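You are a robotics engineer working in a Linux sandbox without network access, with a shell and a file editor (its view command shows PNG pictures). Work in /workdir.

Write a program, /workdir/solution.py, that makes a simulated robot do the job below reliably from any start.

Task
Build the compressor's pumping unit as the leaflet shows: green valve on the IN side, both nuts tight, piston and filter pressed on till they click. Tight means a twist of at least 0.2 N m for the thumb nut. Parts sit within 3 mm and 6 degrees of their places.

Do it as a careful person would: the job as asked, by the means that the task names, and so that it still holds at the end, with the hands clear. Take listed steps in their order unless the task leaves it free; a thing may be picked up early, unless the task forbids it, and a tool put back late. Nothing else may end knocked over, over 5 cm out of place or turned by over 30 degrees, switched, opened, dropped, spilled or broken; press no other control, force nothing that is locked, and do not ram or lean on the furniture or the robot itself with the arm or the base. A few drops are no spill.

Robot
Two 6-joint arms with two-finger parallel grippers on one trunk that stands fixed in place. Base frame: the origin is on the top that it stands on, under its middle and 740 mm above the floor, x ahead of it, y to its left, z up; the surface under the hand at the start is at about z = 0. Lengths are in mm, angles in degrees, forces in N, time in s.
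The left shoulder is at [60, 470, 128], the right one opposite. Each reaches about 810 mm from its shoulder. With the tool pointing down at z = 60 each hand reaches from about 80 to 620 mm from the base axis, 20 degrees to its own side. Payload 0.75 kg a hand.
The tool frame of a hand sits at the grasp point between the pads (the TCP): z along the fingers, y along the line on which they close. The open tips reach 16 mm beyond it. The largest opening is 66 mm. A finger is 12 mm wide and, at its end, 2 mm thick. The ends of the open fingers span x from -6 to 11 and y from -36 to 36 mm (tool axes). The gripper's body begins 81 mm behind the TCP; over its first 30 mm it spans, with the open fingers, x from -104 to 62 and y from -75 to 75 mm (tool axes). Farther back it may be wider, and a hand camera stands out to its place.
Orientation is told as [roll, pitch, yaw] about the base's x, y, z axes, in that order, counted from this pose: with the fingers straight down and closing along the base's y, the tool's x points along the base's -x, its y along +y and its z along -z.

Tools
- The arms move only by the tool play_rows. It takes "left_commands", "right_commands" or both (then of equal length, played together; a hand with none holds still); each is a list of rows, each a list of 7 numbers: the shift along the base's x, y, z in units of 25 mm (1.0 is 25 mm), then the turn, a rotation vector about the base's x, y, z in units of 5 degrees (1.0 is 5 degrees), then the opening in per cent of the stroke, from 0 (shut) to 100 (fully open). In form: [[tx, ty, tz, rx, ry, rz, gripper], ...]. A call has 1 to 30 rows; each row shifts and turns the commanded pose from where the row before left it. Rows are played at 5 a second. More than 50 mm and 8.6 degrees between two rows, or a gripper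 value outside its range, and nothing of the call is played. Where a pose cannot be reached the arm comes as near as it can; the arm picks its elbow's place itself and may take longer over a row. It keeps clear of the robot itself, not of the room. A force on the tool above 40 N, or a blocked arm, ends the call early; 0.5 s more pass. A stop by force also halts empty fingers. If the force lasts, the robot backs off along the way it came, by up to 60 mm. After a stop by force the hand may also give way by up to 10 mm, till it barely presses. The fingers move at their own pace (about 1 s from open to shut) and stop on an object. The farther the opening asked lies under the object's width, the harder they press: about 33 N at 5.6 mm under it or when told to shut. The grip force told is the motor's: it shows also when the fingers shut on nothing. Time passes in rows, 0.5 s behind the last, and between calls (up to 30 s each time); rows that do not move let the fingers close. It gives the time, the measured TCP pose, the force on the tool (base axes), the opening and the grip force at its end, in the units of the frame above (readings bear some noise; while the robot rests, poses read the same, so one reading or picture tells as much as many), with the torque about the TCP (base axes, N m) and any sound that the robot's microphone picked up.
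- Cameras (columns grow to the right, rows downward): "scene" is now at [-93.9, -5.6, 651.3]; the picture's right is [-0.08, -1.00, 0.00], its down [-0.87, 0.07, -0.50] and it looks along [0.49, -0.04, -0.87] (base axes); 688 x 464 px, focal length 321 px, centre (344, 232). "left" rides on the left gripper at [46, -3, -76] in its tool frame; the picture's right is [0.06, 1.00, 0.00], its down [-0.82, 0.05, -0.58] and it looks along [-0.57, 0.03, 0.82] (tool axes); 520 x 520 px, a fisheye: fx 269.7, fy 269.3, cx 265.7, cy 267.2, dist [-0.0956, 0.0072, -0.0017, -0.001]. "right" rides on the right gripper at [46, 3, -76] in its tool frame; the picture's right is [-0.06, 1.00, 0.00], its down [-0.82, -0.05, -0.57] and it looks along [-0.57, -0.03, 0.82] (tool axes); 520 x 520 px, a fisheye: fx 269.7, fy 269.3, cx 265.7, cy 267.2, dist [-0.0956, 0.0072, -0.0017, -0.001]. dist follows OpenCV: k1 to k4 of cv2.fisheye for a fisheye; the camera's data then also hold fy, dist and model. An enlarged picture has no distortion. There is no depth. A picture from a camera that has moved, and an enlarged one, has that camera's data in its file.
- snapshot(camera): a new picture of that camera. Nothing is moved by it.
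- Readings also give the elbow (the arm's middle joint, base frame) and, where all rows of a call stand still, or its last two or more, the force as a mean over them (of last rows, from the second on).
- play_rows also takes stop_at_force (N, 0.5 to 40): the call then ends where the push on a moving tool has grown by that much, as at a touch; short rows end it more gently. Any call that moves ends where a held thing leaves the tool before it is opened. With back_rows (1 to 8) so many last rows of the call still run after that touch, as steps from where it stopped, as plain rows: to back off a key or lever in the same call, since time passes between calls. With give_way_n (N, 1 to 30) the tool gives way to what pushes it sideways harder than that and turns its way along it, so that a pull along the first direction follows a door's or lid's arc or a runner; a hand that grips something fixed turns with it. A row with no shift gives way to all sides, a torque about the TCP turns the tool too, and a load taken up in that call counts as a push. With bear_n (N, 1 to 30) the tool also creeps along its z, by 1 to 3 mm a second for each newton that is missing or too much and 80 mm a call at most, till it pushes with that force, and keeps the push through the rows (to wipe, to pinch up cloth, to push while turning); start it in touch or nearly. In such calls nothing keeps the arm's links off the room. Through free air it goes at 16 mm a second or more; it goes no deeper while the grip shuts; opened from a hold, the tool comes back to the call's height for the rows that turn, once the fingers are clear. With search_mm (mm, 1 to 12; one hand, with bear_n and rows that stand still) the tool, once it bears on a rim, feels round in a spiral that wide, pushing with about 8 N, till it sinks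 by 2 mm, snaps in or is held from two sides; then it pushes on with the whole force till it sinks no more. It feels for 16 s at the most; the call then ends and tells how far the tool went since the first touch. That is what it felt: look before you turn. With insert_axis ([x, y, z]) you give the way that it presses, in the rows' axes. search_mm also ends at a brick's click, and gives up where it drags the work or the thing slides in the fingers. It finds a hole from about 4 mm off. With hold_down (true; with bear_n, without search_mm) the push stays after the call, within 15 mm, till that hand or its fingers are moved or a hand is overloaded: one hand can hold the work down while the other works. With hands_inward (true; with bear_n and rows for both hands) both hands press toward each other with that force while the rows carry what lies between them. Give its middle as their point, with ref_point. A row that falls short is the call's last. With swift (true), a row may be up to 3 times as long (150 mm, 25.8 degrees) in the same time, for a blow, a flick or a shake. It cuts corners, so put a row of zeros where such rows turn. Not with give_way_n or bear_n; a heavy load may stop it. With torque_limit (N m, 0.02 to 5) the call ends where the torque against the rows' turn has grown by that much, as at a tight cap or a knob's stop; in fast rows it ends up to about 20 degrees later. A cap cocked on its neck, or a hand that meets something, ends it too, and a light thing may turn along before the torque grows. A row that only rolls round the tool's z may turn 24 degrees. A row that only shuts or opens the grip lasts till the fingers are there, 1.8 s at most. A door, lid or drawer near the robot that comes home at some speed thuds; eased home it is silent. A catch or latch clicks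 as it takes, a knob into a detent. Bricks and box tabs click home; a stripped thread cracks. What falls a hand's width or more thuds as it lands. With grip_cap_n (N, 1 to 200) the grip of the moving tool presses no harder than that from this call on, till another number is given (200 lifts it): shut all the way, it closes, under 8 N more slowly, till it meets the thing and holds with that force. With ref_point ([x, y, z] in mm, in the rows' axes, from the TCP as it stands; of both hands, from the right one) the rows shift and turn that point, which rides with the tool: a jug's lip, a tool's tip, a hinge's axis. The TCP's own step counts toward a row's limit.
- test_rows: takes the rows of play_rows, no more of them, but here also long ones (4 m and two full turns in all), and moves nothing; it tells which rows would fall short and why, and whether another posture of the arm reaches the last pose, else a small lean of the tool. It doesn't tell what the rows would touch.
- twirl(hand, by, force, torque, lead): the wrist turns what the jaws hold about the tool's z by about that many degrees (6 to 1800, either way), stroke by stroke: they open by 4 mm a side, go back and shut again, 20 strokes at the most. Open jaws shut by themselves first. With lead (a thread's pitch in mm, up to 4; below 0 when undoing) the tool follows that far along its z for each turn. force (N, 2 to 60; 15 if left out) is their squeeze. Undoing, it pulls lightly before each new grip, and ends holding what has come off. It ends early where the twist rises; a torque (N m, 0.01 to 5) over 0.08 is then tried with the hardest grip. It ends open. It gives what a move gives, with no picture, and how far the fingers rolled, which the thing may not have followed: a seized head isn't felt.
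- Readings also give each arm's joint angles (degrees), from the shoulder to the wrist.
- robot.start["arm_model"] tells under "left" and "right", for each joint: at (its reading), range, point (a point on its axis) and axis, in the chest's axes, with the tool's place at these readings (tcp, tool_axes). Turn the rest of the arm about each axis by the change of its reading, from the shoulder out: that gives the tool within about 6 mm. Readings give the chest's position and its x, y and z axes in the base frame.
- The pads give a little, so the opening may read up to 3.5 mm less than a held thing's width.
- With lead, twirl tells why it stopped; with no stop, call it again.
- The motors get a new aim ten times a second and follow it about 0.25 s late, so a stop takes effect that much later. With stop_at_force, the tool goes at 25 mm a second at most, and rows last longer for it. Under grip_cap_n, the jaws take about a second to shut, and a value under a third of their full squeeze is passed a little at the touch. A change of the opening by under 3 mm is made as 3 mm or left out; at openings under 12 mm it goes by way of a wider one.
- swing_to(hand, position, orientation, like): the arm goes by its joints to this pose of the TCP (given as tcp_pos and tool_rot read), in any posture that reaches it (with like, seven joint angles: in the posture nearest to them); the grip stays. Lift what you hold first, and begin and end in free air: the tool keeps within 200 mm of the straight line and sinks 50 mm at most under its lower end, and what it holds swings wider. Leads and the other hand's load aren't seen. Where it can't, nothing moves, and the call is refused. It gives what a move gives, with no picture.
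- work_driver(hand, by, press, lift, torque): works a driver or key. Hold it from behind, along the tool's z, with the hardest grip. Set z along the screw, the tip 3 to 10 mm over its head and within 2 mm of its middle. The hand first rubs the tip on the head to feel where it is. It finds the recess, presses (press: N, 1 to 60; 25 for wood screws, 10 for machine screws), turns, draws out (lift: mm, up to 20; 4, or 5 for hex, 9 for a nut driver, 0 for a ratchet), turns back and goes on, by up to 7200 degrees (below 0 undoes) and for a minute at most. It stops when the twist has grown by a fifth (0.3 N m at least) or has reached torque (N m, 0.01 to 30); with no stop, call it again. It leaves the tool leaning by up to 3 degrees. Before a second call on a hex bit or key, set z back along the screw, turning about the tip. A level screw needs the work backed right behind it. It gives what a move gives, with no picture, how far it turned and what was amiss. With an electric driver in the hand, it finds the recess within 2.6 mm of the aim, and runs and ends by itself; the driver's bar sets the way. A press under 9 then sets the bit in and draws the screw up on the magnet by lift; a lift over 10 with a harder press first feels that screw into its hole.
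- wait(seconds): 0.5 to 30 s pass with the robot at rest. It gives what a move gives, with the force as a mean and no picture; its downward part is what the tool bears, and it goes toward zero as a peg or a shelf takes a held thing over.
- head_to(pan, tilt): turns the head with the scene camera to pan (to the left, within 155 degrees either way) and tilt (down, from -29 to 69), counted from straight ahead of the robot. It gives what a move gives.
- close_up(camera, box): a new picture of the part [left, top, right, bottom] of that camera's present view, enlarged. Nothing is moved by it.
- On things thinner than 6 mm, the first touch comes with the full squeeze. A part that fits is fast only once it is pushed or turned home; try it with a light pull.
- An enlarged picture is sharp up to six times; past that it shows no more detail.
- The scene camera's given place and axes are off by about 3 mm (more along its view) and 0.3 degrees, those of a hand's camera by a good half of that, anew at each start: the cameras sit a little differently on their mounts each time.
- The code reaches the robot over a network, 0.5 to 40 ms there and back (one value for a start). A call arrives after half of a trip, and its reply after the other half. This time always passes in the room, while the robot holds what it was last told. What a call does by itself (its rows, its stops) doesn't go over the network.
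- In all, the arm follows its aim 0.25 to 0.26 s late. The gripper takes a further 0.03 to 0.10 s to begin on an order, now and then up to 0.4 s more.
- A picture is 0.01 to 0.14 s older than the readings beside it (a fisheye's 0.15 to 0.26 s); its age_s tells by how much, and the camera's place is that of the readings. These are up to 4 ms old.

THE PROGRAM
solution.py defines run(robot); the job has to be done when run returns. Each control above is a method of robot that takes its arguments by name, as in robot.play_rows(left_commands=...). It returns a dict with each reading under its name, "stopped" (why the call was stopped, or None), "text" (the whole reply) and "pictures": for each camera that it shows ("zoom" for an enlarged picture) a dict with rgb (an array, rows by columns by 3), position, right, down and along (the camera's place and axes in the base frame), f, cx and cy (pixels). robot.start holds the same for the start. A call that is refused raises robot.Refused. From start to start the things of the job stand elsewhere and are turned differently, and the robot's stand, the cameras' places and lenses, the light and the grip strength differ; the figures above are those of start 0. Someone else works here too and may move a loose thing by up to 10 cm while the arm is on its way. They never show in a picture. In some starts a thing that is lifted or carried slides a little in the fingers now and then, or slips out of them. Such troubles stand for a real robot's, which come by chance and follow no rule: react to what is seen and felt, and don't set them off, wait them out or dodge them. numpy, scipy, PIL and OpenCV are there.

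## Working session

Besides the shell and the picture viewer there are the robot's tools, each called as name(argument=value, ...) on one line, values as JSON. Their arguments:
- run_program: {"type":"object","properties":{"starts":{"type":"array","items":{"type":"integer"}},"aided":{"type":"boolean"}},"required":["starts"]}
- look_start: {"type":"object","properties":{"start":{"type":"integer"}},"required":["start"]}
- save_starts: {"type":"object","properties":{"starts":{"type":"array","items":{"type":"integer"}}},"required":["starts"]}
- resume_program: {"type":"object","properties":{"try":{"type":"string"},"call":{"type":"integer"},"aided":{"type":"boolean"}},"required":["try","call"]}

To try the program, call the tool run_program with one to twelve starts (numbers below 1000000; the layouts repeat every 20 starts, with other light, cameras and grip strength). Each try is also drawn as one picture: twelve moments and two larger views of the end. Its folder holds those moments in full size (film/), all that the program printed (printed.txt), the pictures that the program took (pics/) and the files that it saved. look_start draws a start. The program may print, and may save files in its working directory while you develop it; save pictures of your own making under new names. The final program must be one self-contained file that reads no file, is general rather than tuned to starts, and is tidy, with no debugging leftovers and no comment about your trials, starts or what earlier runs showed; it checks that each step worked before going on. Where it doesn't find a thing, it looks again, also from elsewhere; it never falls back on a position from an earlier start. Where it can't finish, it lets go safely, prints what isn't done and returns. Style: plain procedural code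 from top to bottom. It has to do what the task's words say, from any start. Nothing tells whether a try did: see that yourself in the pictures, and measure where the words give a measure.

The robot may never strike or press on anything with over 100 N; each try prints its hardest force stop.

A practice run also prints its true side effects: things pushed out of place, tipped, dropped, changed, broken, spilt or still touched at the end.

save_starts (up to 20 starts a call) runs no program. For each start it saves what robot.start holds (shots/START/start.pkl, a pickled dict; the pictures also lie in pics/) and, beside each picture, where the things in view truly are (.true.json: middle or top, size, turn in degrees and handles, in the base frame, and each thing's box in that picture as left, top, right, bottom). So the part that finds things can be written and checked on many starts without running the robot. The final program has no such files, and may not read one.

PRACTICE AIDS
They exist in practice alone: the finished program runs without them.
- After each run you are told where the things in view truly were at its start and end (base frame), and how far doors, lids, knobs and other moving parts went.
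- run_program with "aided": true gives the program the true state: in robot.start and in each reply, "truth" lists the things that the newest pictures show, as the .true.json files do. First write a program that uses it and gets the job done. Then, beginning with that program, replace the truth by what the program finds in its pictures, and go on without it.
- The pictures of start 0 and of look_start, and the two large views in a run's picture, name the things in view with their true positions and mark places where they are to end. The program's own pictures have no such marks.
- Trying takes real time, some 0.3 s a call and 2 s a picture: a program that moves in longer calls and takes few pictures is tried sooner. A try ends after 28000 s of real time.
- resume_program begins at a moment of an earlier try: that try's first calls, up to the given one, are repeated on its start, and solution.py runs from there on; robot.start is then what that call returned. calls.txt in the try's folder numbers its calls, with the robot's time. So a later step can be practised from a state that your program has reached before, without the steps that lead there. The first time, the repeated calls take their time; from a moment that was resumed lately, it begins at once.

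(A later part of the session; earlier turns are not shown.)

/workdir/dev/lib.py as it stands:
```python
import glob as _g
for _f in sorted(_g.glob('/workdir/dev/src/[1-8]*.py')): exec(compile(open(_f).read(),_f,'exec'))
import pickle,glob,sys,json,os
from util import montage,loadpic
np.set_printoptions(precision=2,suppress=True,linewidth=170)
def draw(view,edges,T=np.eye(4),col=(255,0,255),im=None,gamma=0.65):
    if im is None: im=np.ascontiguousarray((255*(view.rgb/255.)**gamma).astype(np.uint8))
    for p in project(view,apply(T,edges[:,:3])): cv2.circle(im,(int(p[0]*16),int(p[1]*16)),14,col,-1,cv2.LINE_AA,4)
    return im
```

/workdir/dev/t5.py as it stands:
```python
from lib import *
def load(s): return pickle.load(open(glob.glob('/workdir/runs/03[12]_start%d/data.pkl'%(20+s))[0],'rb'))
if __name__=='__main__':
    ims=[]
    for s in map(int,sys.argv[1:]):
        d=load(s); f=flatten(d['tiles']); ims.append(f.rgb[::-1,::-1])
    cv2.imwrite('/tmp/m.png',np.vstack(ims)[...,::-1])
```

```bash
cd /workdir; grep -v "look for\|settle\|gripped" runs/080_start163/log.txt | sed -E 's/array//' | cut -c1-190
```

```text
  labels 1.37 -1
survey cra[271  82] nut[412   1] nut[233 -64] fin[360 441] val[219 363] lin[252 228] spa[350 -71] fil[ 162 -175]L pis[326 272] hea[  92 -209] gre[133 -99] red[ 271 -161] spa[ 327 -277] missi
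== checkpoint cal call 34 t 60.0
relocate valve plate ('left', ([239.5, 355.7,  43.9]), (0.0), True, -40)
[0]  locate valve plate [0.1 0.1 0.9] 0.99 rival 0.84
[1]  fit valve plate [-0.7 -0.2 -0.5] [ 0.3 -0.4  0.5] [0.92] 199
  sink 9>9.1 16>15.2 9>5.0 4>0.5 3>1.4 left -0.2 [-7.3, -1.0, 29.0]
  down at [ 1.6  2.7 -1. ] tips were 66.8
relocate valve plate ('left', ([242., 360.,   0.]), (1.0), True, 45)
[2]  locate valve plate [-1.1 -2.1  0.7] 0.94 rival 0.58
[3]  fit valve plate [ 0.5 -0.2 -0.5] [-0.1 -0.2  0.2] [0.96] 148
  sink 9>8.3 16>15.0 9>5.8 4>1.8 left -0.3 [-6.1, -3.2, 27.5]
  down at [ 0.3  0.8 -1.2] tips were 33.7
relocate piston ('left', ([357. , 275.9,  15.5]), (0.0), True, -30)
[4]  locate piston [ 0.2 -0.1  1.2] 0.67 rival 0.57
[5]  fit piston [-0.3 -0.4 -0.4] [ 6.2  3.4 -0.1] [0.87] 251
  sink 9>10.4 16>15.1 8>2.3 5>1.4 left 2.8 [2.9, -3.5, 20.1]
  down at [-1.1  0.1  1.9] tips were 37.4
relocate piston ('left', ([386., 252.,   0.]), (1.0), True, -35)
[6]  locate piston [-0.   1.8  1.6] 0.93 rival 0.42
[7]  fit piston [ 0.3 -0.  -1.4] [-0.5  0.5 -0.5] [0.94] 253
  sink 9>8.7 16>15.7 10>5.6 4>0.3 4>0.2 left 1.8 [-6.8, 7.3, 24.3]
  down at [ 1.8 -2.6  1. ] tips were 39.1
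relocate filter ('right', ([ 206. , -310. ,   14.8]), (0.0), True, 0)
[8]  locate filter [0.6 0.4 1.4] 0.89 rival 0.53
[9]  fit filter [0.  1.  0.7] [-0.6  0.  -0. ] [0.83, 0.78] 163
  sink 9>8.0 16>16.7 9>3.9 5>1.8 3>1.0 left 0.1 [-6.3, -9.0, 37.0]
  down at [ 4.2  0.4 -1.2] tips were 38.5
relocate filter ('right', ([ 206., -288.,    0.]), (1.0), True, -40)
[10]  locate filter [1.4 1.2 1.2] 0.9 rival 0.70
[11]  fit filter [-0.3 -0.  -0.4] [-0.4 -0.5 -0.5] [0.89] 167
  >> 166 play_rows stopped in row 2 (right hand): the force on the tool passed its limit at 40 N (the readings are from after the
  down at [1.1 4.4 0.3] tips were 45.2
=== flipped
survey cra[270  82] nut[233 -64] nut[412   1] fin[360 441] spa[350 -71] lin[252 228] hea[  92 -209] red[ 271 -161] gre[133 -99] spa[ 327 -277] val[241 360]L pis[387 249]L fil[ 204 -282] miss
== checkpoint flipped call 179 t 324.8
piston left leans -35/55 cost 1.0/13.5 [386.  266.   15.5]   t 324.8 call 180
[12]  locate piston [-0.  -0.3  0.3] 0.98 rival 0.77
[13]  fit piston [ 0.5  0.4 -0.3] [ 0.3  0.1 -0.2] [0.92] 112
  sink 9>8.5 16>16.4 8>5.0 3>0.3 3>0.5 left 0.5 [-4.9, 4.3, 18.9]
  down at [ 0.5 -2.1 -0.7] tips were 37.6
piston left leans -35/55 cost 1.0/5.3 [386. 252.   0.]   t 369.6 call 201
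[14]  locate piston [-1.5 -0.3  0.4] 0.63 rival 0.35
[15]  fit piston [ 0.6  1.1 -0.1] [ 0.1  0.4 -0.6] [0.97] 253
  sink 9>7.6 16>16.8 8>4.0 4>0.2 3>0.1 left 1.2 [-7.1, 6.6, 20.8]
  down at [-1.5 -1.4  0.3] tips were 35.3
piston left leans -0/0 cost 0.0/0.0 True   t 407.2 call 223
[16]  locate piston [-0.9  0.2  1. ] 0.94 rival 0.54
[17]  fit crankcase [1.1 0.4 0.3] [ 0.   0.  -0.2] [0.85] 293
[18]  fit piston [ 0.4  0.  -0.2] [0.  0.2 0. ] [0.95] 272
  sink 9>9.1 12>8.9 3>0.1 3>0.1 left 1.2 [0.8, 0.3, 18.3]
  foot at [ 0.7 -0.6  1.2]
[19]  fit crankcase [ 0.  -0.3 -0.1] [-0.   0.   0.1] [0.9] 318
  >> 259 play_rows snap
  sink 8>3.7 4>0.1 4>0.6 left 1.6 [-0.6, 2.0, 21.1]
[20]  seated 0.0 [-0.   0.5  0.9] 0.84 345
== checkpoint 0 call 262 t 460.0
liner left leans -0/-0 cost 0.0/0.9 True   t 460.0 call 263
[21]  locate liner [0.1 0.6 0.7] 0.96 rival 0.00
[22]  fit crankcase [0.1 0.6 0.2] [-0.   0.   0.1] [0.91] 236
[23]  fit liner [ 0.7 -0.3  0. ] [-0.2 -0.2  0. ] [0.94] 356
  sink 9>9.7 16>14.6 16>15.5 4>1.5 left 0.2 [2.9, -3.5, 10.1]
  foot at [0.  0.3 0.2]
[24]  seated 0.0 [-0.3  0.4  0.8] 0.99 319
== checkpoint 1 call 288 t 495.3
finned cylinder left leans -0/0 cost 0.0/0.0 True   t 495.3 call 289
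[25]  locate finned cylinder [-0.1  0.   0.4] 0.93 rival 0.00
  aside [-38.9 -38.9   0. ] 28 15.0
[26]  fit crankcase [ 0.1 -0.1  0.4] [ 0.   0.  -0.4] [0.9] 143
[27]  fit finned cylinder [ 0.5 -0.3 -0. ] [-0.3 -0.  -0.5] [0.89] 346
  sink 9>10.4 16>15.5 16>15.1 16>12.6 5>4.0 16>16.7 16>14.6 15>12.6 left 0.0 [2.6, -3.7, 9.0]
  foot at [-0.3  0.7 -0. ]
[28]  seated 0.0 [-1.2  1.7  0. ] 1.0 202
== checkpoint 2 call 321 t 541.8
valve plate left leans -35/55 cost 1.0/13.6 [314.  365.   43.9]   t 541.8 call 322
[29]  locate valve plate [ 0.4 -0.1 -0.4] 0.96 rival 0.60
[30]  fit valve plate [ 0.4  0.5 -0.3] [0.  0.3 0. ] [0.94] 150
  sink 9>9.7 16>14.7 8>5.5 3>0.2 3>0.1 left 0.7 [-5.8, 5.3, 23.6]
  down at [ 0.8 -3.  -0.2] tips were 65.8
valve plate left leans -40/50 cost 1.3/5.2 [314. 360.   0.]   t 579.9 call 344
[31]  locate valve plate [-0.2  0.3  0.6] 0.96 rival 0.84
[32]  fit valve plate [0.4 0.3 0.1] [-0.1  0.3  0.1] [0.93] 219
  sink 9>9.8 16>16.3 7>4.4 left 0.2 [-0.7, 2.4, 7.7]
  down at [-0.1 -0.8  0.3] tips were 32.7
valve plate left leans -0/-0 cost 0.0/0.1 True   t 614.1 call 364
[33]  locate valve plate [-0.4  0.   1. ] 0.95 rival 0.81
  aside [-38.9 -38.9   0. ] 28 18.0
[34]  fit crankcase [-0.8  0.8  0.1] [0.  0.  0.3] [0.95] 115
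[35]  fit valve plate [ 0.4 -0.  -0. ] [ 0.1  0.  -0.1] [0.93] 214
  sink 9>10.5 16>14.2 16>14.4 16>14.8 left 0.7 [2.2, -3.0, 2.1]
  foot at [0.2 0.9 0.7]
[36]  seated 0.0 [-0.3  1.3  1.2] 0.96 187
== checkpoint 3 call 391 t 650.1
green valve left leans -20/-20 cost 1.1/4.0 True   t 650.1 call 392
[37]  locate green valve [0.3 1.1 0.5] 0.94 rival 0.00
[38]  fit crankcase [-0.  -0.3 -0. ] [0.  0.  0.1] [0.95] 143
[39]  fit green valve [0.3 0.6 0.2] [0.  0.2 0.1] [0.97] 114
  sink 9>10.0 3>0.8 left 0.4 [3.1, -5.9, 13.5]
  foot at [0.5 0.6 0.4]
[40]  seated 0.0 [-0.4  1.1 -0.1] 0.97 101
== checkpoint 4 call 416 t 693.6
filter up 1.0
survey cra[270  83] nut[233 -64] nut[412   1] spa[350 -71] hea[  92 -209] spa[ 327 -277] red[ 271 -161] fil[ 204 -282] missing []
```

```bash
cd /workdir; cat dev/final.sh; ls dev dev/src; wc -l dev/src/*; cat dev/tpl2.py
```

```text
#!/bin/bash
# final build: no dev lines, no harness
cd /workdir; cat dev/src/[1-8]*.py | grep -v '#D$' | python3 -c "import sys;print(sys.stdin.read().rstrip())" > solution.py; python3 -m py_compile solution.py; python3 -m pyflakes solution.py 2>/dev/null; wc -l solution.py; grep -n -E "log\(|keep\(|checkpoint|trail\b" solution.py
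dev:
all9.sh
an11.py
an9.py
an9b.py
an9c.py
an9d.py
an9e.py
base0.py
brief.sh
build.sh
bundle.py
drift.py
ed.py
exp1.py
exp10.py
exp11.py
exp12.py
exp13.py
exp14.py
exp15.py
exp16.py
exp17.py
exp18.py
exp19.py
exp2.py
exp20.py
exp3.py
exp4.py
exp5.py
exp6.py
exp7.py
exp8.py
exp9.py
expF.py
expG.py
expH.py
expI.py
expJ.py
expK.py
expL.py
final.sh
fitkin.py
fitkin2.py
fits.py
gen.py
harness.py
layouts.pkl
lib.py
mc.py
mc2.py
meas.py
pall.sh
settles.py
sol_exp3.py
solution_075.py
src
src_072
src_074
src_075
steps.py
t1.py
t10.py
t2.py
t3.py
t4.py
t5.py
t50.py
t56.py
t6.py
t7.py
t78.py
t8.py
t9.py
tblock.py
tex.py
tfar.py
tflip.py
tp2.py
tpl.py
tpl2.py
tplan.py
truthw.py
ttop.py
ttop2.py
ttop3.py
ttop4.py
tview.py
tview2.py
util.py

dev/src:
10_geometry.py
20_arm.py
30_cameras.py
40_shapes.py
50_edges.py
55_calibrate.py
57_finding.py
60_planning.py
70_handling.py
80_job.py
   98 dev/src/10_geometry.py
  128 dev/src/20_arm.py
  229 dev/src/30_cameras.py
  126 dev/src/40_shapes.py
  108 dev/src/50_edges.py
   56 dev/src/55_calibrate.py
  194 dev/src/57_finding.py
  350 dev/src/60_planning.py
  527 dev/src/70_handling.py
  124 dev/src/80_job.py
 1940 total
from lib import *
import time
from t5 import load
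def show(vs,tag,kind):
    paints=colours(flatten(vs)); eye=vs[0].pose[:3,3]
    blank(paints, eye, robot_lumps(), 2)
    gs=sorted(guesses(vs,paints,kind,0.5),key=lambda g:-g.merit)
    print(tag,[(middle_of(g.kind,g.pose).round().astype(int).tolist()[:2],int(round(g.pose[2,2])),round(float(g.score),2),round(g.share,2),round(float(g.merit),2)) for g in gs[:3]])
    return gs
def tiles(run,w,n):
    vs=[]
    for k in range(7):
        f='/workdir/runs/%s/pics/%03d_%s'%(run,n+k,'zoom' if k else 'scene'); p=json.load(open(f+'.json')); p['rgb']=cv2.imread(f+'.png')[...,::-1].copy()
        vs.append(view_of(w,'scene',p))
    return vs
if sys.argv[1]=='a':
  for kind in ('piston','filter'):
    for s in range(20): show(load(s)['tiles'],s,kind)
else:
  for run in ('079_start163','079_start170'):
    w,_=pickle.load(open('/workdir/runs/%s/cp_flipped.pkl'%run,'rb'))
    sc=sorted(int(os.path.basename(f).split('_')[0]) for f in glob.glob('/workdir/runs/%s/pics/*_scene.png'%run))
    for n in sc[2:5]: show(tiles(run,w,n),n,'piston')
    show(tiles(run,w,n),n,'valve plate')
```

```bash
cd /workdir; diff -r dev/src_075 dev/src
```

```text
diff -r dev/src_075/40_shapes.py dev/src/40_shapes.py
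74c74,75
<     "piston": cylinder(15.65, 28, 16, [rim(14.1, 28)] + [rim(15.65, z) for z in (26.5, 23.3, 21.85, 19.3, 17.85)]),
---
>     "piston": cylinder(15.65, 28, 16, [rim(14.1, 28), rim(6.8, 0), rim(5.3, 1.5)]
>                        + [rim(15.65, z) for z in (26.5, 23.3, 21.85, 19.3, 17.85)]),
78c79,80
<     "valve plate": block(10, 5, [rim(8.4, 10, straight=BLOCK), pair(9.2, 10, POCKET_X), pair(4.6, 10)]),
---
>     "valve plate": block(10, 5, [rim(8.4, 10, straight=BLOCK), pair(9.2, 10, POCKET_X), pair(4.6, 10),
>                                  pair(4.0, 0, POCKET_X), pair(4.6, 0)]),
diff -r dev/src_075/57_finding.py dev/src/57_finding.py
2a3,5
> STANDING, TIPPED, ON_ITS_SIDE, UPSIDE_DOWN = (0, 0, 0), (0, 90, 0), (90, 0, 0), (0, 180, 0)
> FALLS = {"finned cylinder": [TIPPED, ON_ITS_SIDE], "valve plate": [TIPPED, (0, -90, 0), UPSIDE_DOWN],
>          "piston": [UPSIDE_DOWN], "filter": [UPSIDE_DOWN]}
4c7
<          "piston": [("grey", prism(15.65, 0, 26)), ("white", prism(15, 26, 28))],
---
>          "piston": [("grey", prism(15.65, 0, 26)), ("white", prism(15, 26, 28)), ("white", prism(15, 0, 1))],
69,71c72,74
< def resting(kind, x, y, heading, tip=0):
<     """A part's pose on the bench with its middle over x, y: standing, or tipped about its y axis."""
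<     form, R = SHAPES[kind], rot([0, 0, heading]) @ rot([0, tip, 0])
---
> def resting(kind, x, y, heading, fall=STANDING):
>     """A part's pose on the bench with its middle over x, y: standing, or fallen by this turn."""
>     form, R = SHAPES[kind], rot([0, 0, heading]) @ rot(fall)
83a87,90
> def turned_over(part):
>     return part.pose @ screw([0, 0, SHAPES[part.kind].height, *UPSIDE_DOWN])
> 
> 
103,104c110,111
< def match(paints, eye, kind, blob, tip, headings):
<     """The best overlap of a standing or tipped part with a patch, and the pose that gives it."""
---
> def match(paints, eye, kind, blob, fall, headings):
>     """The best overlap of a standing or fallen part with a patch, and the pose that gives it."""
108c115
<     _, T = max((overlap(paints, eye, kind, resting(kind, x, y, heading, tip), reach) for heading in headings),
---
>     _, T = max((overlap(paints, eye, kind, resting(kind, x, y, heading, fall), reach) for heading in headings),
128c135,137
<     """Poses in which a part fits both the colours and the edges, each with how well it does."""
---
>     """Poses in which a part fits both the colours and the edges, each with how well it does.
> 
>     The less likely ways for it to rest count for less."""
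130,131c139,142
<     lying = [(90, range(first, first + 90, 15)) for first in range(0, 360, 90)]
<     ways = [(0, [0]), *lying] if SHAPES[kind].round else [(0, range(0, 180, 15))]
---
>     turns = [0] if SHAPES[kind].round else range(0, 180, 15)
>     ways = [(STANDING, turns, 0.0)] + [(fall, turns, 0.2) for fall in FALLS.get(kind, [])]
>     if SHAPES[kind].round:
>         ways += [(TIPPED, range(first, first + 90, 15), 0.1 * (kind != "filter")) for first in range(0, 360, 90)]
133,134c144,145
<         for tip, headings in ways if len(blob) < 5 * area + 8000 else ():
<             score, T = match(paints, eye, kind, blob, tip, headings)
---
>         for fall, headings, doubt in ways if len(blob) < 5 * area + 8000 else ():
>             score, T = match(paints, eye, kind, blob, fall, headings)
138c149
<                                       merit=score + share - 0.1 * (tip and kind != "filter"))
---
>                                       merit=score + share - doubt)
diff -r dev/src_075/60_planning.py dev/src/60_planning.py
83c83
<     """The poses in which a part looks as in this one, with its y axis level."""
---
>     """The poses in which a part looks as in this one. A round part's y axis stays level."""
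97,98c97,101
<     if not form.round:
<         ways = [((along, 0, form.grip), form.width, twist, 0, (along / 15) ** 2 + abs(twist) / 4)
---
>     if abs(T[2, 1]) > 0.9:
>         ways = [((0, 0, form.height / 2), form.height, twist, 0, 0) for twist in (0, 180)]
>     elif not form.round:
>         height = form.grip if stands else max(form.grip, 10.5)
>         ways = [((along, 0, height), form.width, twist, 0, (along / 15) ** 2 + abs(twist) / 4)
115c118,119
<         heading = np.degrees(np.arctan2(-frame[0, 1], frame[1, 1]))
---
>         across = frame[:2, 2 if abs(frame[2, 1]) > 0.9 else 1]
>         heading = np.degrees(np.arctan2(-across[0], across[1]))
245c249
<                 lying = resting(kind, *upright[0][:2, 3], heading, 90)
---
>                 lying = resting(kind, *upright[0][:2, 3], heading, TIPPED)
diff -r dev/src_075/70_handling.py dev/src/70_handling.py
185,187c185,189
<     T, share = edge_fit([view], part.kind, part.pose, solids_of(others(w, part)))
<     keep(view, visible_edges(view, [(SHAPES[part.kind], T)])); log('  locate', part.kind, (T - part.pose)[:3, 3], round(share, 2))  #D
<     if share < 0.6:
---
>     blockers, two_faced = solids_of(others(w, part)), UPSIDE_DOWN in FALLS.get(part.kind, [])
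>     T, share = edge_fit([view], part.kind, part.pose, blockers)
>     rival = edge_fit([view], part.kind, turned_over(part), blockers)[1] if two_faced else 0.0
>     keep(view, visible_edges(view, [(SHAPES[part.kind], T)])); log('  locate', part.kind, (T - part.pose)[:3, 3], round(share, 2), 'rival %.2f' % rival)  #D
>     if share < max(0.6 if SHAPES[part.kind].round else 0.72, rival - 0.15):
254c256
<     return gap if share > 0.55 else None
---
>     return gap if share > 0.7 and gap > -3 else None
499c501
<     nut.pose = nut.pose @ screw([0, 0, SHAPES["nut"].height, 0, 180, 0])
---
>     nut.pose = turned_over(nut)
diff -r dev/src_075/80_job.py dev/src/80_job.py
19c19
<         if not plans and (not loose or SHAPES[step.kind].round):
---
>         if not plans and (not loose or SHAPES[step.kind].round or loose[0].pose[2, 2] < 0.9):
64c64
<     if gap is None or gap > (6.5 if step.kind in CLICKING else 2.5):
---
>     if gap is None or gap > (6.5 if step.kind in CLICKING else 3):
```

```bash
cd /workdir; cat dev/src/57_finding.py; sed -n 160,260p dev/src/70_handling.py; cat dev/src/80_job.py
```

```text
# ---------------------------------------------------------------- finding things by colour and outline

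STANDING, TIPPED, ON_ITS_SIDE, UPSIDE_DOWN = (0, 0, 0), (0, 90, 0), (90, 0, 0), (0, 180, 0)
FALLS = {"finned cylinder": [TIPPED, ON_ITS_SIDE], "valve plate": [TIPPED, (0, -90, 0), UPSIDE_DOWN],
         "piston": [UPSIDE_DOWN], "filter": [UPSIDE_DOWN]}
COATS = {"crankcase": [("blue", lump) for lump in SHAPES["crankcase"].lumps[:2]],
         "piston": [("grey", prism(15.65, 0, 26)), ("white", prism(15, 26, 28)), ("white", prism(15, 0, 1))],
         "head": [("grey", prism(9, 0, 22, straight=BLOCK)), ("white", prism(8, 22, 24, straight=BLOCK))],
         "filter": [("black", prism(15, 0, 14)), ("gold", prism(15, 14, 36)), ("black", prism(15, 36, 43))],
         **{kind: [(colour, SHAPES[kind].lumps[0])] for kind, colour in (
             ("liner", "grey"), ("finned cylinder", "black"), ("valve plate", "gold"), ("spacer", "black"),
             ("nut", "gold"))},
         **{colour + " valve": [(colour, prism(8, 0, 19.5)), ("white", prism(5.2, 19.5, 20))]
            for colour in ("green", "red")}}


def colours(flat):
    """How surely, from 0 to 1, each pixel of a flattened picture has each colour, judged against the wood near it."""
    tone = blur(tones(flat.rgb), 0.7)
    ground = usual = wood_tone(tone, flat.seen)
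    for tolerance in ([1.2, 0.22, 0.08], [0.5, 0.1, 0.05]):
        wood = (flat.seen & np.all(abs(tone - ground) < tolerance, axis=2)).astype(np.float32)[..., None]
        sums = cv2.resize(np.dstack([tone * wood, wood]), None, fx=0.1, fy=0.1, interpolation=cv2.INTER_AREA)
        sums = cv2.resize(blur(sums, 3.5) + 0.01 * blur(sums, 15), MAP_SIZE[::-1]) + 1e-4 * np.r_[usual, 1]
        ground = sums[..., :3] / sums[..., 3:]
    light, red, green = np.moveaxis(tone - ground, -1, 0)

    def ramp(value, low, high):
        return (np.clip((value - low) / (high - low), 0, 1) * flat.seen).astype(np.float32)

    plain = ramp(abs(green), 0.3, 0.2) * ramp(red, -0.8, -0.65)
    black = ramp(light + red, -0.4, -0.8) * ramp(red, 0.4, 0.2) * plain
    return {"black": black, "grey": np.maximum(black, ramp(red, -0.04, -0.13) * plain),
            "white": ramp(red, -0.08, -0.18) * ramp(light, -0.6, -0.35) * plain,
            "gold": ramp(red, 0.25, 0.45) * ramp(green, 0.03, 0.1),
            "blue": ramp(red, -0.55, -0.75) * ramp(green, 0.3, 0.2),
            "green": ramp(green, 0.12, 0.3) * ramp(red, 0.5, 0.25),
            "red": ramp(green, -0.1, -0.25) * ramp(red, 0.2, 0.5)}


def disc(radius):
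    return cv2.getStructuringElement(cv2.MORPH_ELLIPSE, (2 * int(radius) + 1,) * 2)


def cast(eye, lump):
    """The corners of a lump as the eye sees them against the bench."""
    return bench_points(eye, np.minimum(lump, [np.inf, np.inf, eye[2] - 15]), np.zeros(6))


def fill(image, points, value):
    cv2.fillConvexPoly(image, cv2.convexHull(np.rint(16 * points[:, ::-1]).astype(np.int32)), value, shift=4)


def blank(paints, eye, lumps, margin):
    """Wipes out what these lumps cover."""
    covered = np.zeros(MAP_SIZE, np.uint8)
    for lump in lumps:
        fill(covered, cast(eye, lump) - MAP_CORNER, 1)
    covered = cv2.dilate(covered, disc(margin)) > 0
    for paint in paints.values():
        paint[covered] = 0


def blobs(paints, least):
    """The pixels of each patch that has any of these colours and at least this area."""
    mask = cv2.morphologyEx((np.max(paints, axis=0) > 0.5).astype(np.uint8), cv2.MORPH_CLOSE, disc(1))
    _, labels, stats, _ = cv2.connectedComponentsWithStats(cv2.morphologyEx(mask, cv2.MORPH_OPEN, disc(2)))
    return [np.argwhere(labels[top:top + height, left:left + width] == k) + [top, left]
            for k, (left, top, width, height, area) in enumerate(stats) if k and area >= least]


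def resting(kind, x, y, heading, fall=STANDING):
    """A part's pose on the bench with its middle over x, y: standing, or fallen by this turn."""
    form, R = SHAPES[kind], rot([0, 0, heading]) @ rot(fall)
    lowest = (np.vstack(form.lumps) @ R[2]).min()
    return pose([x, y, -lowest] - R[:, 2] * [form.height / 2, form.height / 2, 0], R)


def lumps_at(kind, T):
    return [apply(T, lump) for lump in SHAPES[kind].lumps]


def middle_of(kind, T):
    return apply(T, [0, 0, SHAPES[kind].height / 2])


def turned_over(part):
    return part.pose @ screw([0, 0, SHAPES[part.kind].height, *UPSIDE_DOWN])


def overlap(paints, eye, kind, T, reach):
    """Slides a part's picture over the colours, up to reach. Returns the best overlap and the pose there."""
    coats = sorted(((colour, apply(T, lump)) for colour, lump in COATS[kind]),
                   key=lambda coat: -norm(coat[1].mean(0) - eye))
    outlines = [cast(eye, lump) - MAP_CORNER for _, lump in coats]
    low = np.floor(np.vstack(outlines).min(0)).astype(int) - 7
    size = np.ceil(np.vstack(outlines).max(0)).astype(int) + 8 - low
    drawn = np.zeros(size, np.uint8)
    for k, points in enumerate(outlines):
        fill(drawn, points - low, k + 1)
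    cells = np.ix_(*(np.clip(np.arange(-reach, size[k] + reach) + low[k], 0, MAP_SIZE[k] - 1) for k in (0, 1)))
    near = [paints[colour][cells] for colour, _ in coats]
    halo = (cv2.dilate(drawn, disc(6)) > 0) & (drawn == 0)
    hits = sum(cv2.matchTemplate(paint, np.float32(drawn == k + 1), cv2.TM_CCORR) for k, paint in enumerate(near))
    score = hits / (np.sum(drawn > 0) + 2 * cv2.matchTemplate(np.max(near, axis=0), np.float32(halo), cv2.TM_CCORR))
    shift = np.array(np.unravel_index(score.argmax(), score.shape)) - reach
    return score.max(), shifted(T, np.r_[shift * (1 - middle_of(kind, T)[2] / eye[2]), 0])


def match(paints, eye, kind, blob, fall, headings):
    """The best overlap of a standing or fallen part with a patch, and the pose that gives it."""
    form = SHAPES[kind]
    x, y = eye[:2] + (blob.mean(0) + MAP_CORNER - eye[:2]) * (1 - form.height / 2 / eye[2])
    reach = int(np.clip((np.ptp(blob, axis=0).max() - form.width) / 2, 6, 50))
    _, T = max((overlap(paints, eye, kind, resting(kind, x, y, heading, fall), reach) for heading in headings),
               key=lambda tried: tried[0])
    middle = pose(middle_of(kind, T))
    return max((overlap(paints, eye, kind, middle @ screw([0, 0, 0, 0, 0, by]) @ inv(middle) @ T, 3)
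                for by in (range(-9, 10, 3) if len(headings) > 1 else [0])), key=lambda tried: tried[0])


def edge_fit(views, kind, T, blockers=()):
    """Fits a part on the bench to the edges in the view that shows it best. Returns its pose and their share."""
    form, corners = SHAPES[kind], np.vstack(lumps_at(kind, T))
    view = max(views, key=lambda view: in_picture(view, project(view, corners), 6).mean() * view.focal[0] ** 0.4)
    turns = not (form.round and abs(T[2, 2]) > 0.9)
    for spread in ([4, 4, 0.5, 0, 0, 4 * turns], [1, 1, 0.5, 0, 0, turns]):
        edges = visible_edges(view, [(form, T)], blockers)
        motion, share = fit_edges(view, edges, pose(middle_of(kind, T)), spread)
        T = motion @ T
    return T, share


def guesses(views, paints, kind, least):
    """Poses in which a part fits both the colours and the edges, each with how well it does.

    The less likely ways for it to rest count for less."""
    eye, area = views[0].pose[:3, 3], SHAPES[kind].width * SHAPES[kind].length
    turns = [0] if SHAPES[kind].round else range(0, 180, 15)
    ways = [(STANDING, turns, 0.0)] + [(fall, turns, 0.2) for fall in FALLS.get(kind, [])]
    if SHAPES[kind].round:
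        ways += [(TIPPED, range(first, first + 90, 15), 0.1 * (kind != "filter")) for first in range(0, 360, 90)]
    for blob in blobs([paints[colour] for colour, _ in COATS[kind]], 0.35 * area):
        for fall, headings, doubt in ways if len(blob) < 5 * area + 8000 else ():
            score, T = match(paints, eye, kind, blob, fall, headings)
            if score > least:
                T, share = edge_fit(views, kind, T)
                yield SimpleNamespace(kind=kind, pose=T, place="bench", score=score, share=share,
                                      merit=score + share - doubt)


def identify(views, paints, wanted, refuted=()):
    """Finds parts of the wanted kinds, the surest first, and wipes them out of the colours.

    A guess counts for less where a closer look has refuted the like."""
    eye, wanted, found = views[0].pose[:3, 3], list(wanted), []
    for least in (1.55, 1.35):
        candidates = [guess for kind in set(wanted) for guess in guesses(views, paints, kind, 0.5)]
        for guess in candidates:
            guess.merit -= 0.2 * sum(kind == guess.kind and norm((T - guess.pose)[:3, 2:] * [20, 1]) < 10
                                     for kind, T in refuted)
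        for part in sorted(candidates, key=lambda guess: -guess.merit):
            unclaimed = overlap(paints, eye, part.kind, part.pose, 3)[0] > part.score - 0.12
            if part.kind in wanted and unclaimed and part.share > 0.7 and part.merit > least:
                wanted.remove(part.kind)
                found.append(part)
                blank(paints, eye, lumps_at(part.kind, part.pose), 2)
    return found


def easel_lumps(paints):
    """The leaning leaflet as steps, from its lower edge: the longest straight front of white on the far side."""
    white = cv2.morphologyEx(np.uint8(paints["white"] > 0.5), cv2.MORPH_CLOSE, disc(4))
    fronts = np.argwhere(white[1:] > white[:-1])
    x, y = (fronts[fronts[:, 0] > MAP_SIZE[0] / 2] + MAP_CORNER).T
    lines = [(np.convolve(np.bincount(np.int32(x - slope * y), minlength=9), np.ones(3), "same"), slope)
             for slope in np.linspace(-0.3, 0.3, 121)]
    votes, slope = max(lines, key=lambda line: line[0].max())
    if votes.max() < 150:
        return []
    on_line = y[abs(x - slope * y - votes.argmax() - 0.5) < 2.5]
    middle = np.argmax(np.convolve(np.bincount(on_line - MAP_CORNER[1], minlength=MAP_SIZE[1]), np.ones(415), "same"))
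    middle += MAP_CORNER[1]
    T = pose([votes.argmax() + slope * middle, middle, 0], rot([0, 0, -np.degrees(np.arctan(slope))]))
    return [apply(T, box((z / 2 - 9, 200), (-218, 218), (0, z + 10))) for z in range(0, 270, 10)]


def robot_lumps():
    """The arms' feet and the mast, which leans back."""
    foot = [prism(108, 0, 22), prism(68, 0, 150), box((-200, 0), (-68, 68), (0, 75))]
    return [lump + shoulder(hand) * [1, 1, 0] for hand in SIDE for lump in foot] + [
        prism(50, 0, 45), prism(38, 0, 105), prism(22, 0, 200, -12), prism(22, 0, 300, -42), prism(22, 0, 450, -75)]


    middle = w.crankcase.pose[:2, 3] if w.crankcase else OPEN_BENCH
    behind = unit(middle - eye[:2])
    spots = [middle + 110 * behind + [0, aside] for aside in (0, 70, -70)] + sorted(
        np.mgrid[130:401:135, -450:451:180].reshape(2, -1).T, key=lambda spot: norm(spot - middle))
    for spot in spots:
        if missing_kinds(w) or not (w.pump_seen and w.inlet_side):
            log('  look for', missing_kinds(w), spot)  #D
            views = look_down_on(w, *spot)
            if views:
                take_stock(w, views)
    blank(paints, eye, robot_lumps() + [lump for part in w.parts for lump in lumps_at(part.kind, part.pose)], 30)
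    w.clutter = np.zeros(MAP_SIZE, bool)
    for blob in blobs(list(paints.values()), 400):
        w.clutter[tuple(blob.T)] = True
    log('survey', *['%s%s%s' % (p.kind[:3], p.pose[:2, 3].round().astype(int), 'L' * int(p.pose[2, 2] < .9)) for p in w.parts if p.place == 'bench' or p is w.crankcase], 'missing', missing_kinds(w))  #D


def look_again(w):
    park(w, *SIDE)
    survey(w, bench_tiles(w))


def locate(w, hand, part):
    """Measures a part on the bench with the hand's camera. Returns the motion of its pose."""
    view = close_up(w, hand, np.vstack(lumps_at(part.kind, part.pose)), 16)
    blockers, two_faced = solids_of(others(w, part)), UPSIDE_DOWN in FALLS.get(part.kind, [])
    T, share = edge_fit([view], part.kind, part.pose, blockers)
    rival = edge_fit([view], part.kind, turned_over(part), blockers)[1] if two_faced else 0.0
    keep(view, visible_edges(view, [(SHAPES[part.kind], T)])); log('  locate', part.kind, (T - part.pose)[:3, 3], round(share, 2), 'rival %.2f' % rival)  #D
    if share < max(0.6 if SHAPES[part.kind].round else 0.72, rival - 0.15):
        w.refuted.append((part.kind, part.pose))
        raise Setback("the %s is not where it was" % part.kind)
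    return T @ inv(part.pose)


def check_hold(w, hand, part):
    """Measures how the part sits in the fingers."""
    form = SHAPES[part.kind]
    view = close_up(w, hand, np.vstack(lumps_at(part.kind, true_pose(w, hand) @ part.held)), 20)
    motion, share = refit(view, [(form, view.tool @ part.held)], view.tool @ pose(PAD),
                          [2, 0.5, 2, 0.7, 4, 1.5 * (not form.round)])
    if share < 0.5 or not holds(w, part):
        raise Setback("the %s is not held as it should be" % part.kind)
    part.pose = motion @ view.tool @ part.held
    part.held = inv(view.tool) @ part.pose


def locate_pump(w, hand):
    """Measures the pump with the hand's camera; where the load is in the way, from beside it."""
    start, frame, heights = true_pose(w, hand), w.crankcase.pose @ pose([0, 0, 110]), room(w)
    corners = apply(w.crankcase.pose, box((-55, 55), (-35, 35), (DECK, STUD_TOP)))
    marks = [part for part in w.parts if part.place == "pump" and part.kind in ("crankcase", "head")]
    things = [(SHAPES[part.kind], part.pose) for part in marks]

    def blockers(view):
        return [planes for part in others(w, *marks) for planes in placed_solids(
            SHAPES[part.kind].solids, view.tool @ part.held if part.place == "hand" else part.pose)]

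    def worth(step):
        view = wide_view(w, hand)
        view.pose, view.tool, view.opening = shifted(view.pose, step), shifted(start, step), w.now[hand + "_opening"]
        pixels, _, _, slope = edges_in_picture(view, visible_edges(view, things, blockers(view)), frame)
        bounds = project(view, corners)
        slope = slope[np.all((pixels > bounds.min(0)) & (pixels < bounds.max(0)), axis=1), :2]
        sureness = np.linalg.eigvalsh(slope.T @ slope)[0]
        return min(sureness, 40) - norm(step) / 4.5 - 4 * awkwardness(w, hand, view.tool, 0, STROKE, heights)

    step = max([rot([0, 0, angle]) @ [far, 0, 0] for far in (0, 55, 90) for angle in range(0, 360 if far else 1, 45)],
               key=worth)
    log('  aside', step, round(worth(step)), np.round(worth(0 * step))) if step.any() else 0  #D
    if step.any():
        must(move(w, hand, shifted(start, step + 3 * UP), step=20, rest=2))
    view = close_up(w, hand, corners)
    motion, share = refit(view, things, frame, [1.8, 1.8, 0.5, 0, 0, 0.8], blockers(view))
    if share < 0.53:
        raise Setback("the pump is not where it was")
    move_pump(w, motion)
    if step.any():
        must(move(w, hand, start, step=20))


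def seat_of(w, step):
    return w.crankcase.pose @ pose([step.x * w.inlet_side, 0, step.z])


def gap_under(w, hand, step, most=0.0):
    """How far over its seat a hand's camera sees a part on the pump, looking up to so high. None if it doesn't."""
    form, seat, fits = SHAPES[step.kind], seat_of(w, step), []
    corners = [lump + z * UP for lump in lumps_at(step.kind, seat) for z in (0, most)]
    view = close_up(w, hand, np.vstack(corners), 12)
    for z in np.arange(0, most + 3, 6):
        edges = visible_edges(view, [(form, shifted(seat, z * UP))], solids_of(others(w, step.part)))
        motion, share = fit_edges(view, edges, seat, [1.2, 1.2, 2.5, 0, 0, 0.5 * (not form.round)])
        fits.append((share, z + motion[2, 3]))
        keep(view, edges, motion); log('  seated', z, (motion @ seat - seat)[:3, 3], round(share, 2), len(edges))  #D
    share, gap = max(fits)
    return gap if share > 0.7 and gap > -3 else None


# ---------------------------------------------------------------- handling the parts

# ---------------------------------------------------------------- the job

# The leaflet's steps: the part, its seat toward the IN side and its height, the height at which it first
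# meets the pump, and how far over its seat it rests before it is pressed or screwed home.
LEAFLET = [("piston", 0, 72, ROD_TOP, 1), ("liner", 0, 62, 100, 0), ("finned cylinder", 0, DECK, STUD_TOP, 0),
           ("valve plate", 0, 112, STUD_TOP, 0), ("green valve", POCKET_X, 116, 122, 0),
           ("red valve", -POCKET_X, 116, 122, 0), ("head", 0, 122, STUD_TOP, 0),
           ("spacer", STUD_X, 146, STUD_TOP, 0), ("spacer", -STUD_X, 146, STUD_TOP, 0),
           ("nut", STUD_X, 154, STUD_TOP, NUT_TRAVEL), ("nut", -STUD_X, 154, STUD_TOP, NUT_TRAVEL),
           ("filter", 0, 146, 158, 1)]
CLICKING = ("piston", "filter")


def fetch(w, step):
    """Picks up a part for the step, by way of better places on the bench where needed."""
    for _ in range(8):
        loose = [part for part in w.parts if part.kind == step.kind and part.place == "bench"]
        plans = [(plan, part) for part in loose for plan in [plan_move(w, part, seat_of(w, step))] if plan]
        if not plans and (not loose or SHAPES[step.kind].round or loose[0].pose[2, 2] < 0.9):
            raise Setback("there is no %s that a hand can get at" % step.kind)
        if not plans:
            draw_out(w, loose[0])
            look_again(w)
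            continue
        plan, part = min(plans, key=lambda way: way[0].total)
        log(step.kind, plan.hand, 'leans %.0f/%.0f' % (lean_of(plan.tool), lean_of(plan.goal @ inv(plan.held))), 'cost %.1f/%.1f' % (plan.cost, plan.total), plan.final or plan.goal[:3, 3], plan.sweep or '', '' if plan.clean else 'rough', 't', w.now['clock'], 'call', _N[0])  #D
        pick_up(w, part, plan)
        if plan.final:
            return part
        set_down(w, part, plan.goal)
    raise Setback("the %s cannot be brought to the pump" % step.kind)


def prepare(w, step):
    """Gets to know the bench. Where the pump stands in its own way, clears its path and shifts it a little."""
    if w.grain is None:
        survey(w, calibrate(w))
    if not w.inlet_side:
        raise Setback("the crankcase and its labels are not found")
    checkpoint(w, 'cal')  #D
    pick, shift = plan_shift(w) or (None, None)
    if pick:
        for part in in_the_way(w, shift):
            relocate(w, part)
        log('shift', shift, pick.hand, lean_of(pick.tool), 'call', _N[0])  #D
        shift_pump(w, pick, shift)
        look_again(w)
        checkpoint(w, 'shifted')  #D


def mount(w, step):
    """Puts a part on the pump, makes it fast, and checks that it sits."""
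    if step.part:
        take_hold_again(w, step)
    else:
        part = fetch(w, step)
        w.clicks = 0
        put_on(w, part, step)
    if step.kind == "nut":
        screw_down(w, step)
    withdraw(w, step)
    hand = press_home(w, step) if step.kind in CLICKING and not w.clicks else step.part.plan.hand
    gap = gap_under(w, hand, step)
    if gap is None or gap > (6.5 if step.kind in CLICKING else 3):
        raise Setback("the %s does not sit on its place" % step.kind)
    step.part.pose[2, 3] = seat_of(w, step)[2, 3]
    checkpoint(w, str(w.steps.index(step)))  #D


def clear_hands(w, step):
    """Puts down what a hand still holds, and parks both. A part that was lost over its seat may be on it."""
    for part in [part for part in w.parts if part.place == "hand"]:
        over_pump = norm((true_pose(w, part.plan.hand) @ part.held - seat_of(w, step))[:2, 3]) < 8
        if holds(w, part):
            if not over_pump:
                draw_in(w, part)
            put_aside(w, part)
        elif over_pump and part.plan.final:
            part.pose, part.place, step.part = part.plan.goal, "pump", part
        else:
            w.parts = others(w, part)
    for hand in SIDE:
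        if norm(miss_of(w, hand, park_pose(hand))) > 30:
            set_opening(w, hand, max(w.opening[hand], w.now[hand + "_opening"] + 10))
    park(w, *SIDE)


def persist(w, action, step):
    """Works at an action till it is done. After each setback, everything is looked at anew."""
    for attempt in range(8):
        try:
            if attempt:
                clear_hands(w, step)
                look_again(w)
            action(w, step)
            return True
        except (Setback, ValueError) as trouble:
            print("Trouble with the %s: %s" % (step.kind, str(trouble)[:80]))
            w.setbacks += [true_pose(w, hand) for hand in SIDE]
    return False


def give_up(w, undone):
    """Lowers what a hand could not take elsewhere till it rests, lets go, and tells what is left to do."""
    for part in [part for part in w.parts if part.place == "hand"]:
        with suppress(Setback):
            sink(w, part.plan.hand, true_pose(w, part.plan.hand)[2, 3])
        with suppress(Setback):
            let_go(w, part)
            nudge(w, part.plan.hand, HOVER * UP)
    print("Not done:", ", ".join(step.kind for step in undone))


def run(robot):
    w = new_world(robot)
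    w.steps = [SimpleNamespace(kind=kind, x=x, z=z, entry=entry, rest=rest, part=None)
               for kind, x, z, entry, rest in LEAFLET]
    undone = list(w.steps)
    if persist(w, prepare, undone[0]):
        while undone and persist(w, mount, undone[0]):
            undone.pop(0)
    persist(w, clear_hands, (undone or w.steps)[0])
    if undone:
        give_up(w, undone)
```

```bash
cd /workdir; ls runs | tail -5; cat dev/expL.py; tail -60 runs/080_start163/printed.txt; ls runs/080_start163/pics | tail -30
```

```text
077_start161
078_start161
079_start163
079_start170
080_start163
def flip(w,kind):
    form=SHAPES[kind]; part=next(p for p in w.parts if p.kind==kind); M=screw([0,0,form.height,0,180,0]); rims=form.rims
    form.rims=np.hstack([apply(M,rims[:,:3]),rims[:,3:]@M[:3,:3].T]); part.pose=part.pose@M
    try:
        for _ in range(4):
            if part.pose[2,2]<0.9: relocate(w,part)
    finally: form.rims=rims
def run(robot):
    w = new_world(robot)
    w.steps = [SimpleNamespace(kind=kind, x=x, z=z, entry=entry, rest=rest, part=None) for kind, x, z, entry, rest in LEAFLET]
    persist(w,prepare,w.steps[0])
    for kind in ('valve plate','piston','filter'):
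        try: flip(w,kind)
        except Setback as e: log('flip failed',e); clear_hands(w,w.steps[0]); look_again(w)
    log('=== flipped'); look_again(w); checkpoint(w,'flipped')
    work(w,w.steps[:5])
    f=next(p for p in w.parts if p.kind=='filter'); log('filter up',f.pose[2,2])
    for _ in range(3):
        if f.pose[2,2]<.9: relocate(w,f)
    look_again(w)
421_zoom.json
421_zoom.png
432_zoom.json
432_zoom.png
437_left.json
437_left.png
438_zoom.json
438_zoom.png
446_left.json
446_left.png
447_zoom.json
447_zoom.png
448_zoom.json
448_zoom.png
459_zoom.json
459_zoom.png
464_scene.json
464_scene.png
465_zoom.json
465_zoom.png
466_zoom.json
466_zoom.png
467_zoom.json
467_zoom.png
468_zoom.json
468_zoom.png
469_zoom.json
469_zoom.png
470_zoom.json
470_zoom.png
```

```bash
cd /workdir; cut -c1-220 runs/080_start163/printed.txt | grep -n -E "survey|===|filter|Trouble|locate" | head -60; ls runs/080_start163/ runs/080_start163/film
```

```text
runs/080_start163/:
calls.txt
cp_0.pkl
cp_1.pkl
cp_2.pkl
cp_3.pkl
cp_4.pkl
cp_cal.pkl
cp_flipped.pkl
film
film.png
fit000.jpg
fit001.jpg
fit002.jpg
fit003.jpg
fit004.jpg
fit005.jpg
fit006.jpg
fit007.jpg
fit008.jpg
fit009.jpg
fit010.jpg
fit011.jpg
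fit012.jpg
fit013.jpg
fit014.jpg
fit015.jpg
fit016.jpg
fit017.jpg
fit018.jpg
fit019.jpg
fit020.jpg
fit021.jpg
fit022.jpg
fit023.jpg
fit024.jpg
fit025.jpg
fit026.jpg
fit027.jpg
fit028.jpg
fit029.jpg
fit030.jpg
fit031.jpg
fit032.jpg
fit033.jpg
fit034.jpg
fit035.jpg
fit036.jpg
fit037.jpg
fit038.jpg
fit039.jpg
fit040.jpg
log.txt
pics
printed.txt
solution.py

runs/080_start163/film:
00_0s.png
01_22s.png
02_90s.png
03_118s.png
04_151s.png
05_192s.png
06_259s.png
07_324s.png
08_383s.png
09_474s.png
10_618s.png
11_701s.png
```

```bash
cd /workdir; cut -c1-260 runs/080_start163/log.txt | grep -n -E "survey|===|filter|Trouble|locate" | head -60
```

```text
2:survey cra[271  82] nut[412   1] nut[233 -64] fin[360 441] val[219 363] lin[252 228] spa[350 -71] fil[ 162 -175]L pis[326 272] hea[  92 -209] gre[133 -99] red[ 271 -161] spa[ 327 -277] missing []
4:relocate valve plate ('left', array([239.5, 355.7,  43.9]), (0.0), True, -40)
5:[0]  locate valve plate [0.1 0.1 0.9] 0.99 rival 0.84
11:relocate valve plate ('left', array([242., 360.,   0.]), (1.0), True, 45)
12:[2]  locate valve plate [-1.1 -2.1  0.7] 0.94 rival 0.58
18:relocate piston ('left', array([357. , 275.9,  15.5]), (0.0), True, -30)
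19:[4]  locate piston [ 0.2 -0.1  1.2] 0.67 rival 0.57
25:relocate piston ('left', array([386., 252.,   0.]), (1.0), True, -35)
26:[6]  locate piston [-0.   1.8  1.6] 0.93 rival 0.42
32:relocate filter ('right', array([ 206. , -310. ,   14.8]), (0.0), True, 0)
33:[8]  locate filter [0.6 0.4 1.4] 0.89 rival 0.53
36:[9]  fit filter [0.  1.  0.7] [-0.6  0.  -0. ] [0.83, 0.78] 163
39:relocate filter ('right', array([ 206., -288.,    0.]), (1.0), True, -40)
40:[10]  locate filter [1.4 1.2 1.2] 0.9 rival 0.70
43:[11]  fit filter [-0.3 -0.  -0.4] [-0.4 -0.5 -0.5] [0.89] 167
46:=== flipped
47:survey cra[270  82] nut[233 -64] nut[412   1] fin[360 441] spa[350 -71] lin[252 228] hea[  92 -209] red[ 271 -161] gre[133 -99] spa[ 327 -277] val[241 360]L pis[387 249]L fil[ 204 -282] missing []
50:[12]  locate piston [-0.  -0.3  0.3] 0.98 rival 0.77
57:[14]  locate piston [-1.5 -0.3  0.4] 0.63 rival 0.35
64:[16]  locate piston [-0.9  0.2  1. ] 0.94 rival 0.54
79:[21]  locate liner [0.1 0.6 0.7] 0.96 rival 0.00
90:[25]  locate finned cylinder [-0.1  0.   0.4] 0.93 rival 0.00
102:[29]  locate valve plate [ 0.4 -0.1 -0.4] 0.96 rival 0.60
109:[31]  locate valve plate [-0.2  0.3  0.6] 0.96 rival 0.84
116:[33]  locate valve plate [-0.4  0.   1. ] 0.95 rival 0.81
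128:[37]  locate green valve [0.3 1.1 0.5] 0.94 rival 0.00
138:filter up 1.0
139:survey cra[270  83] nut[233 -64] nut[412   1] spa[350 -71] hea[  92 -209] spa[ 327 -277] red[ 271 -161] fil[ 204 -282] missing []
```

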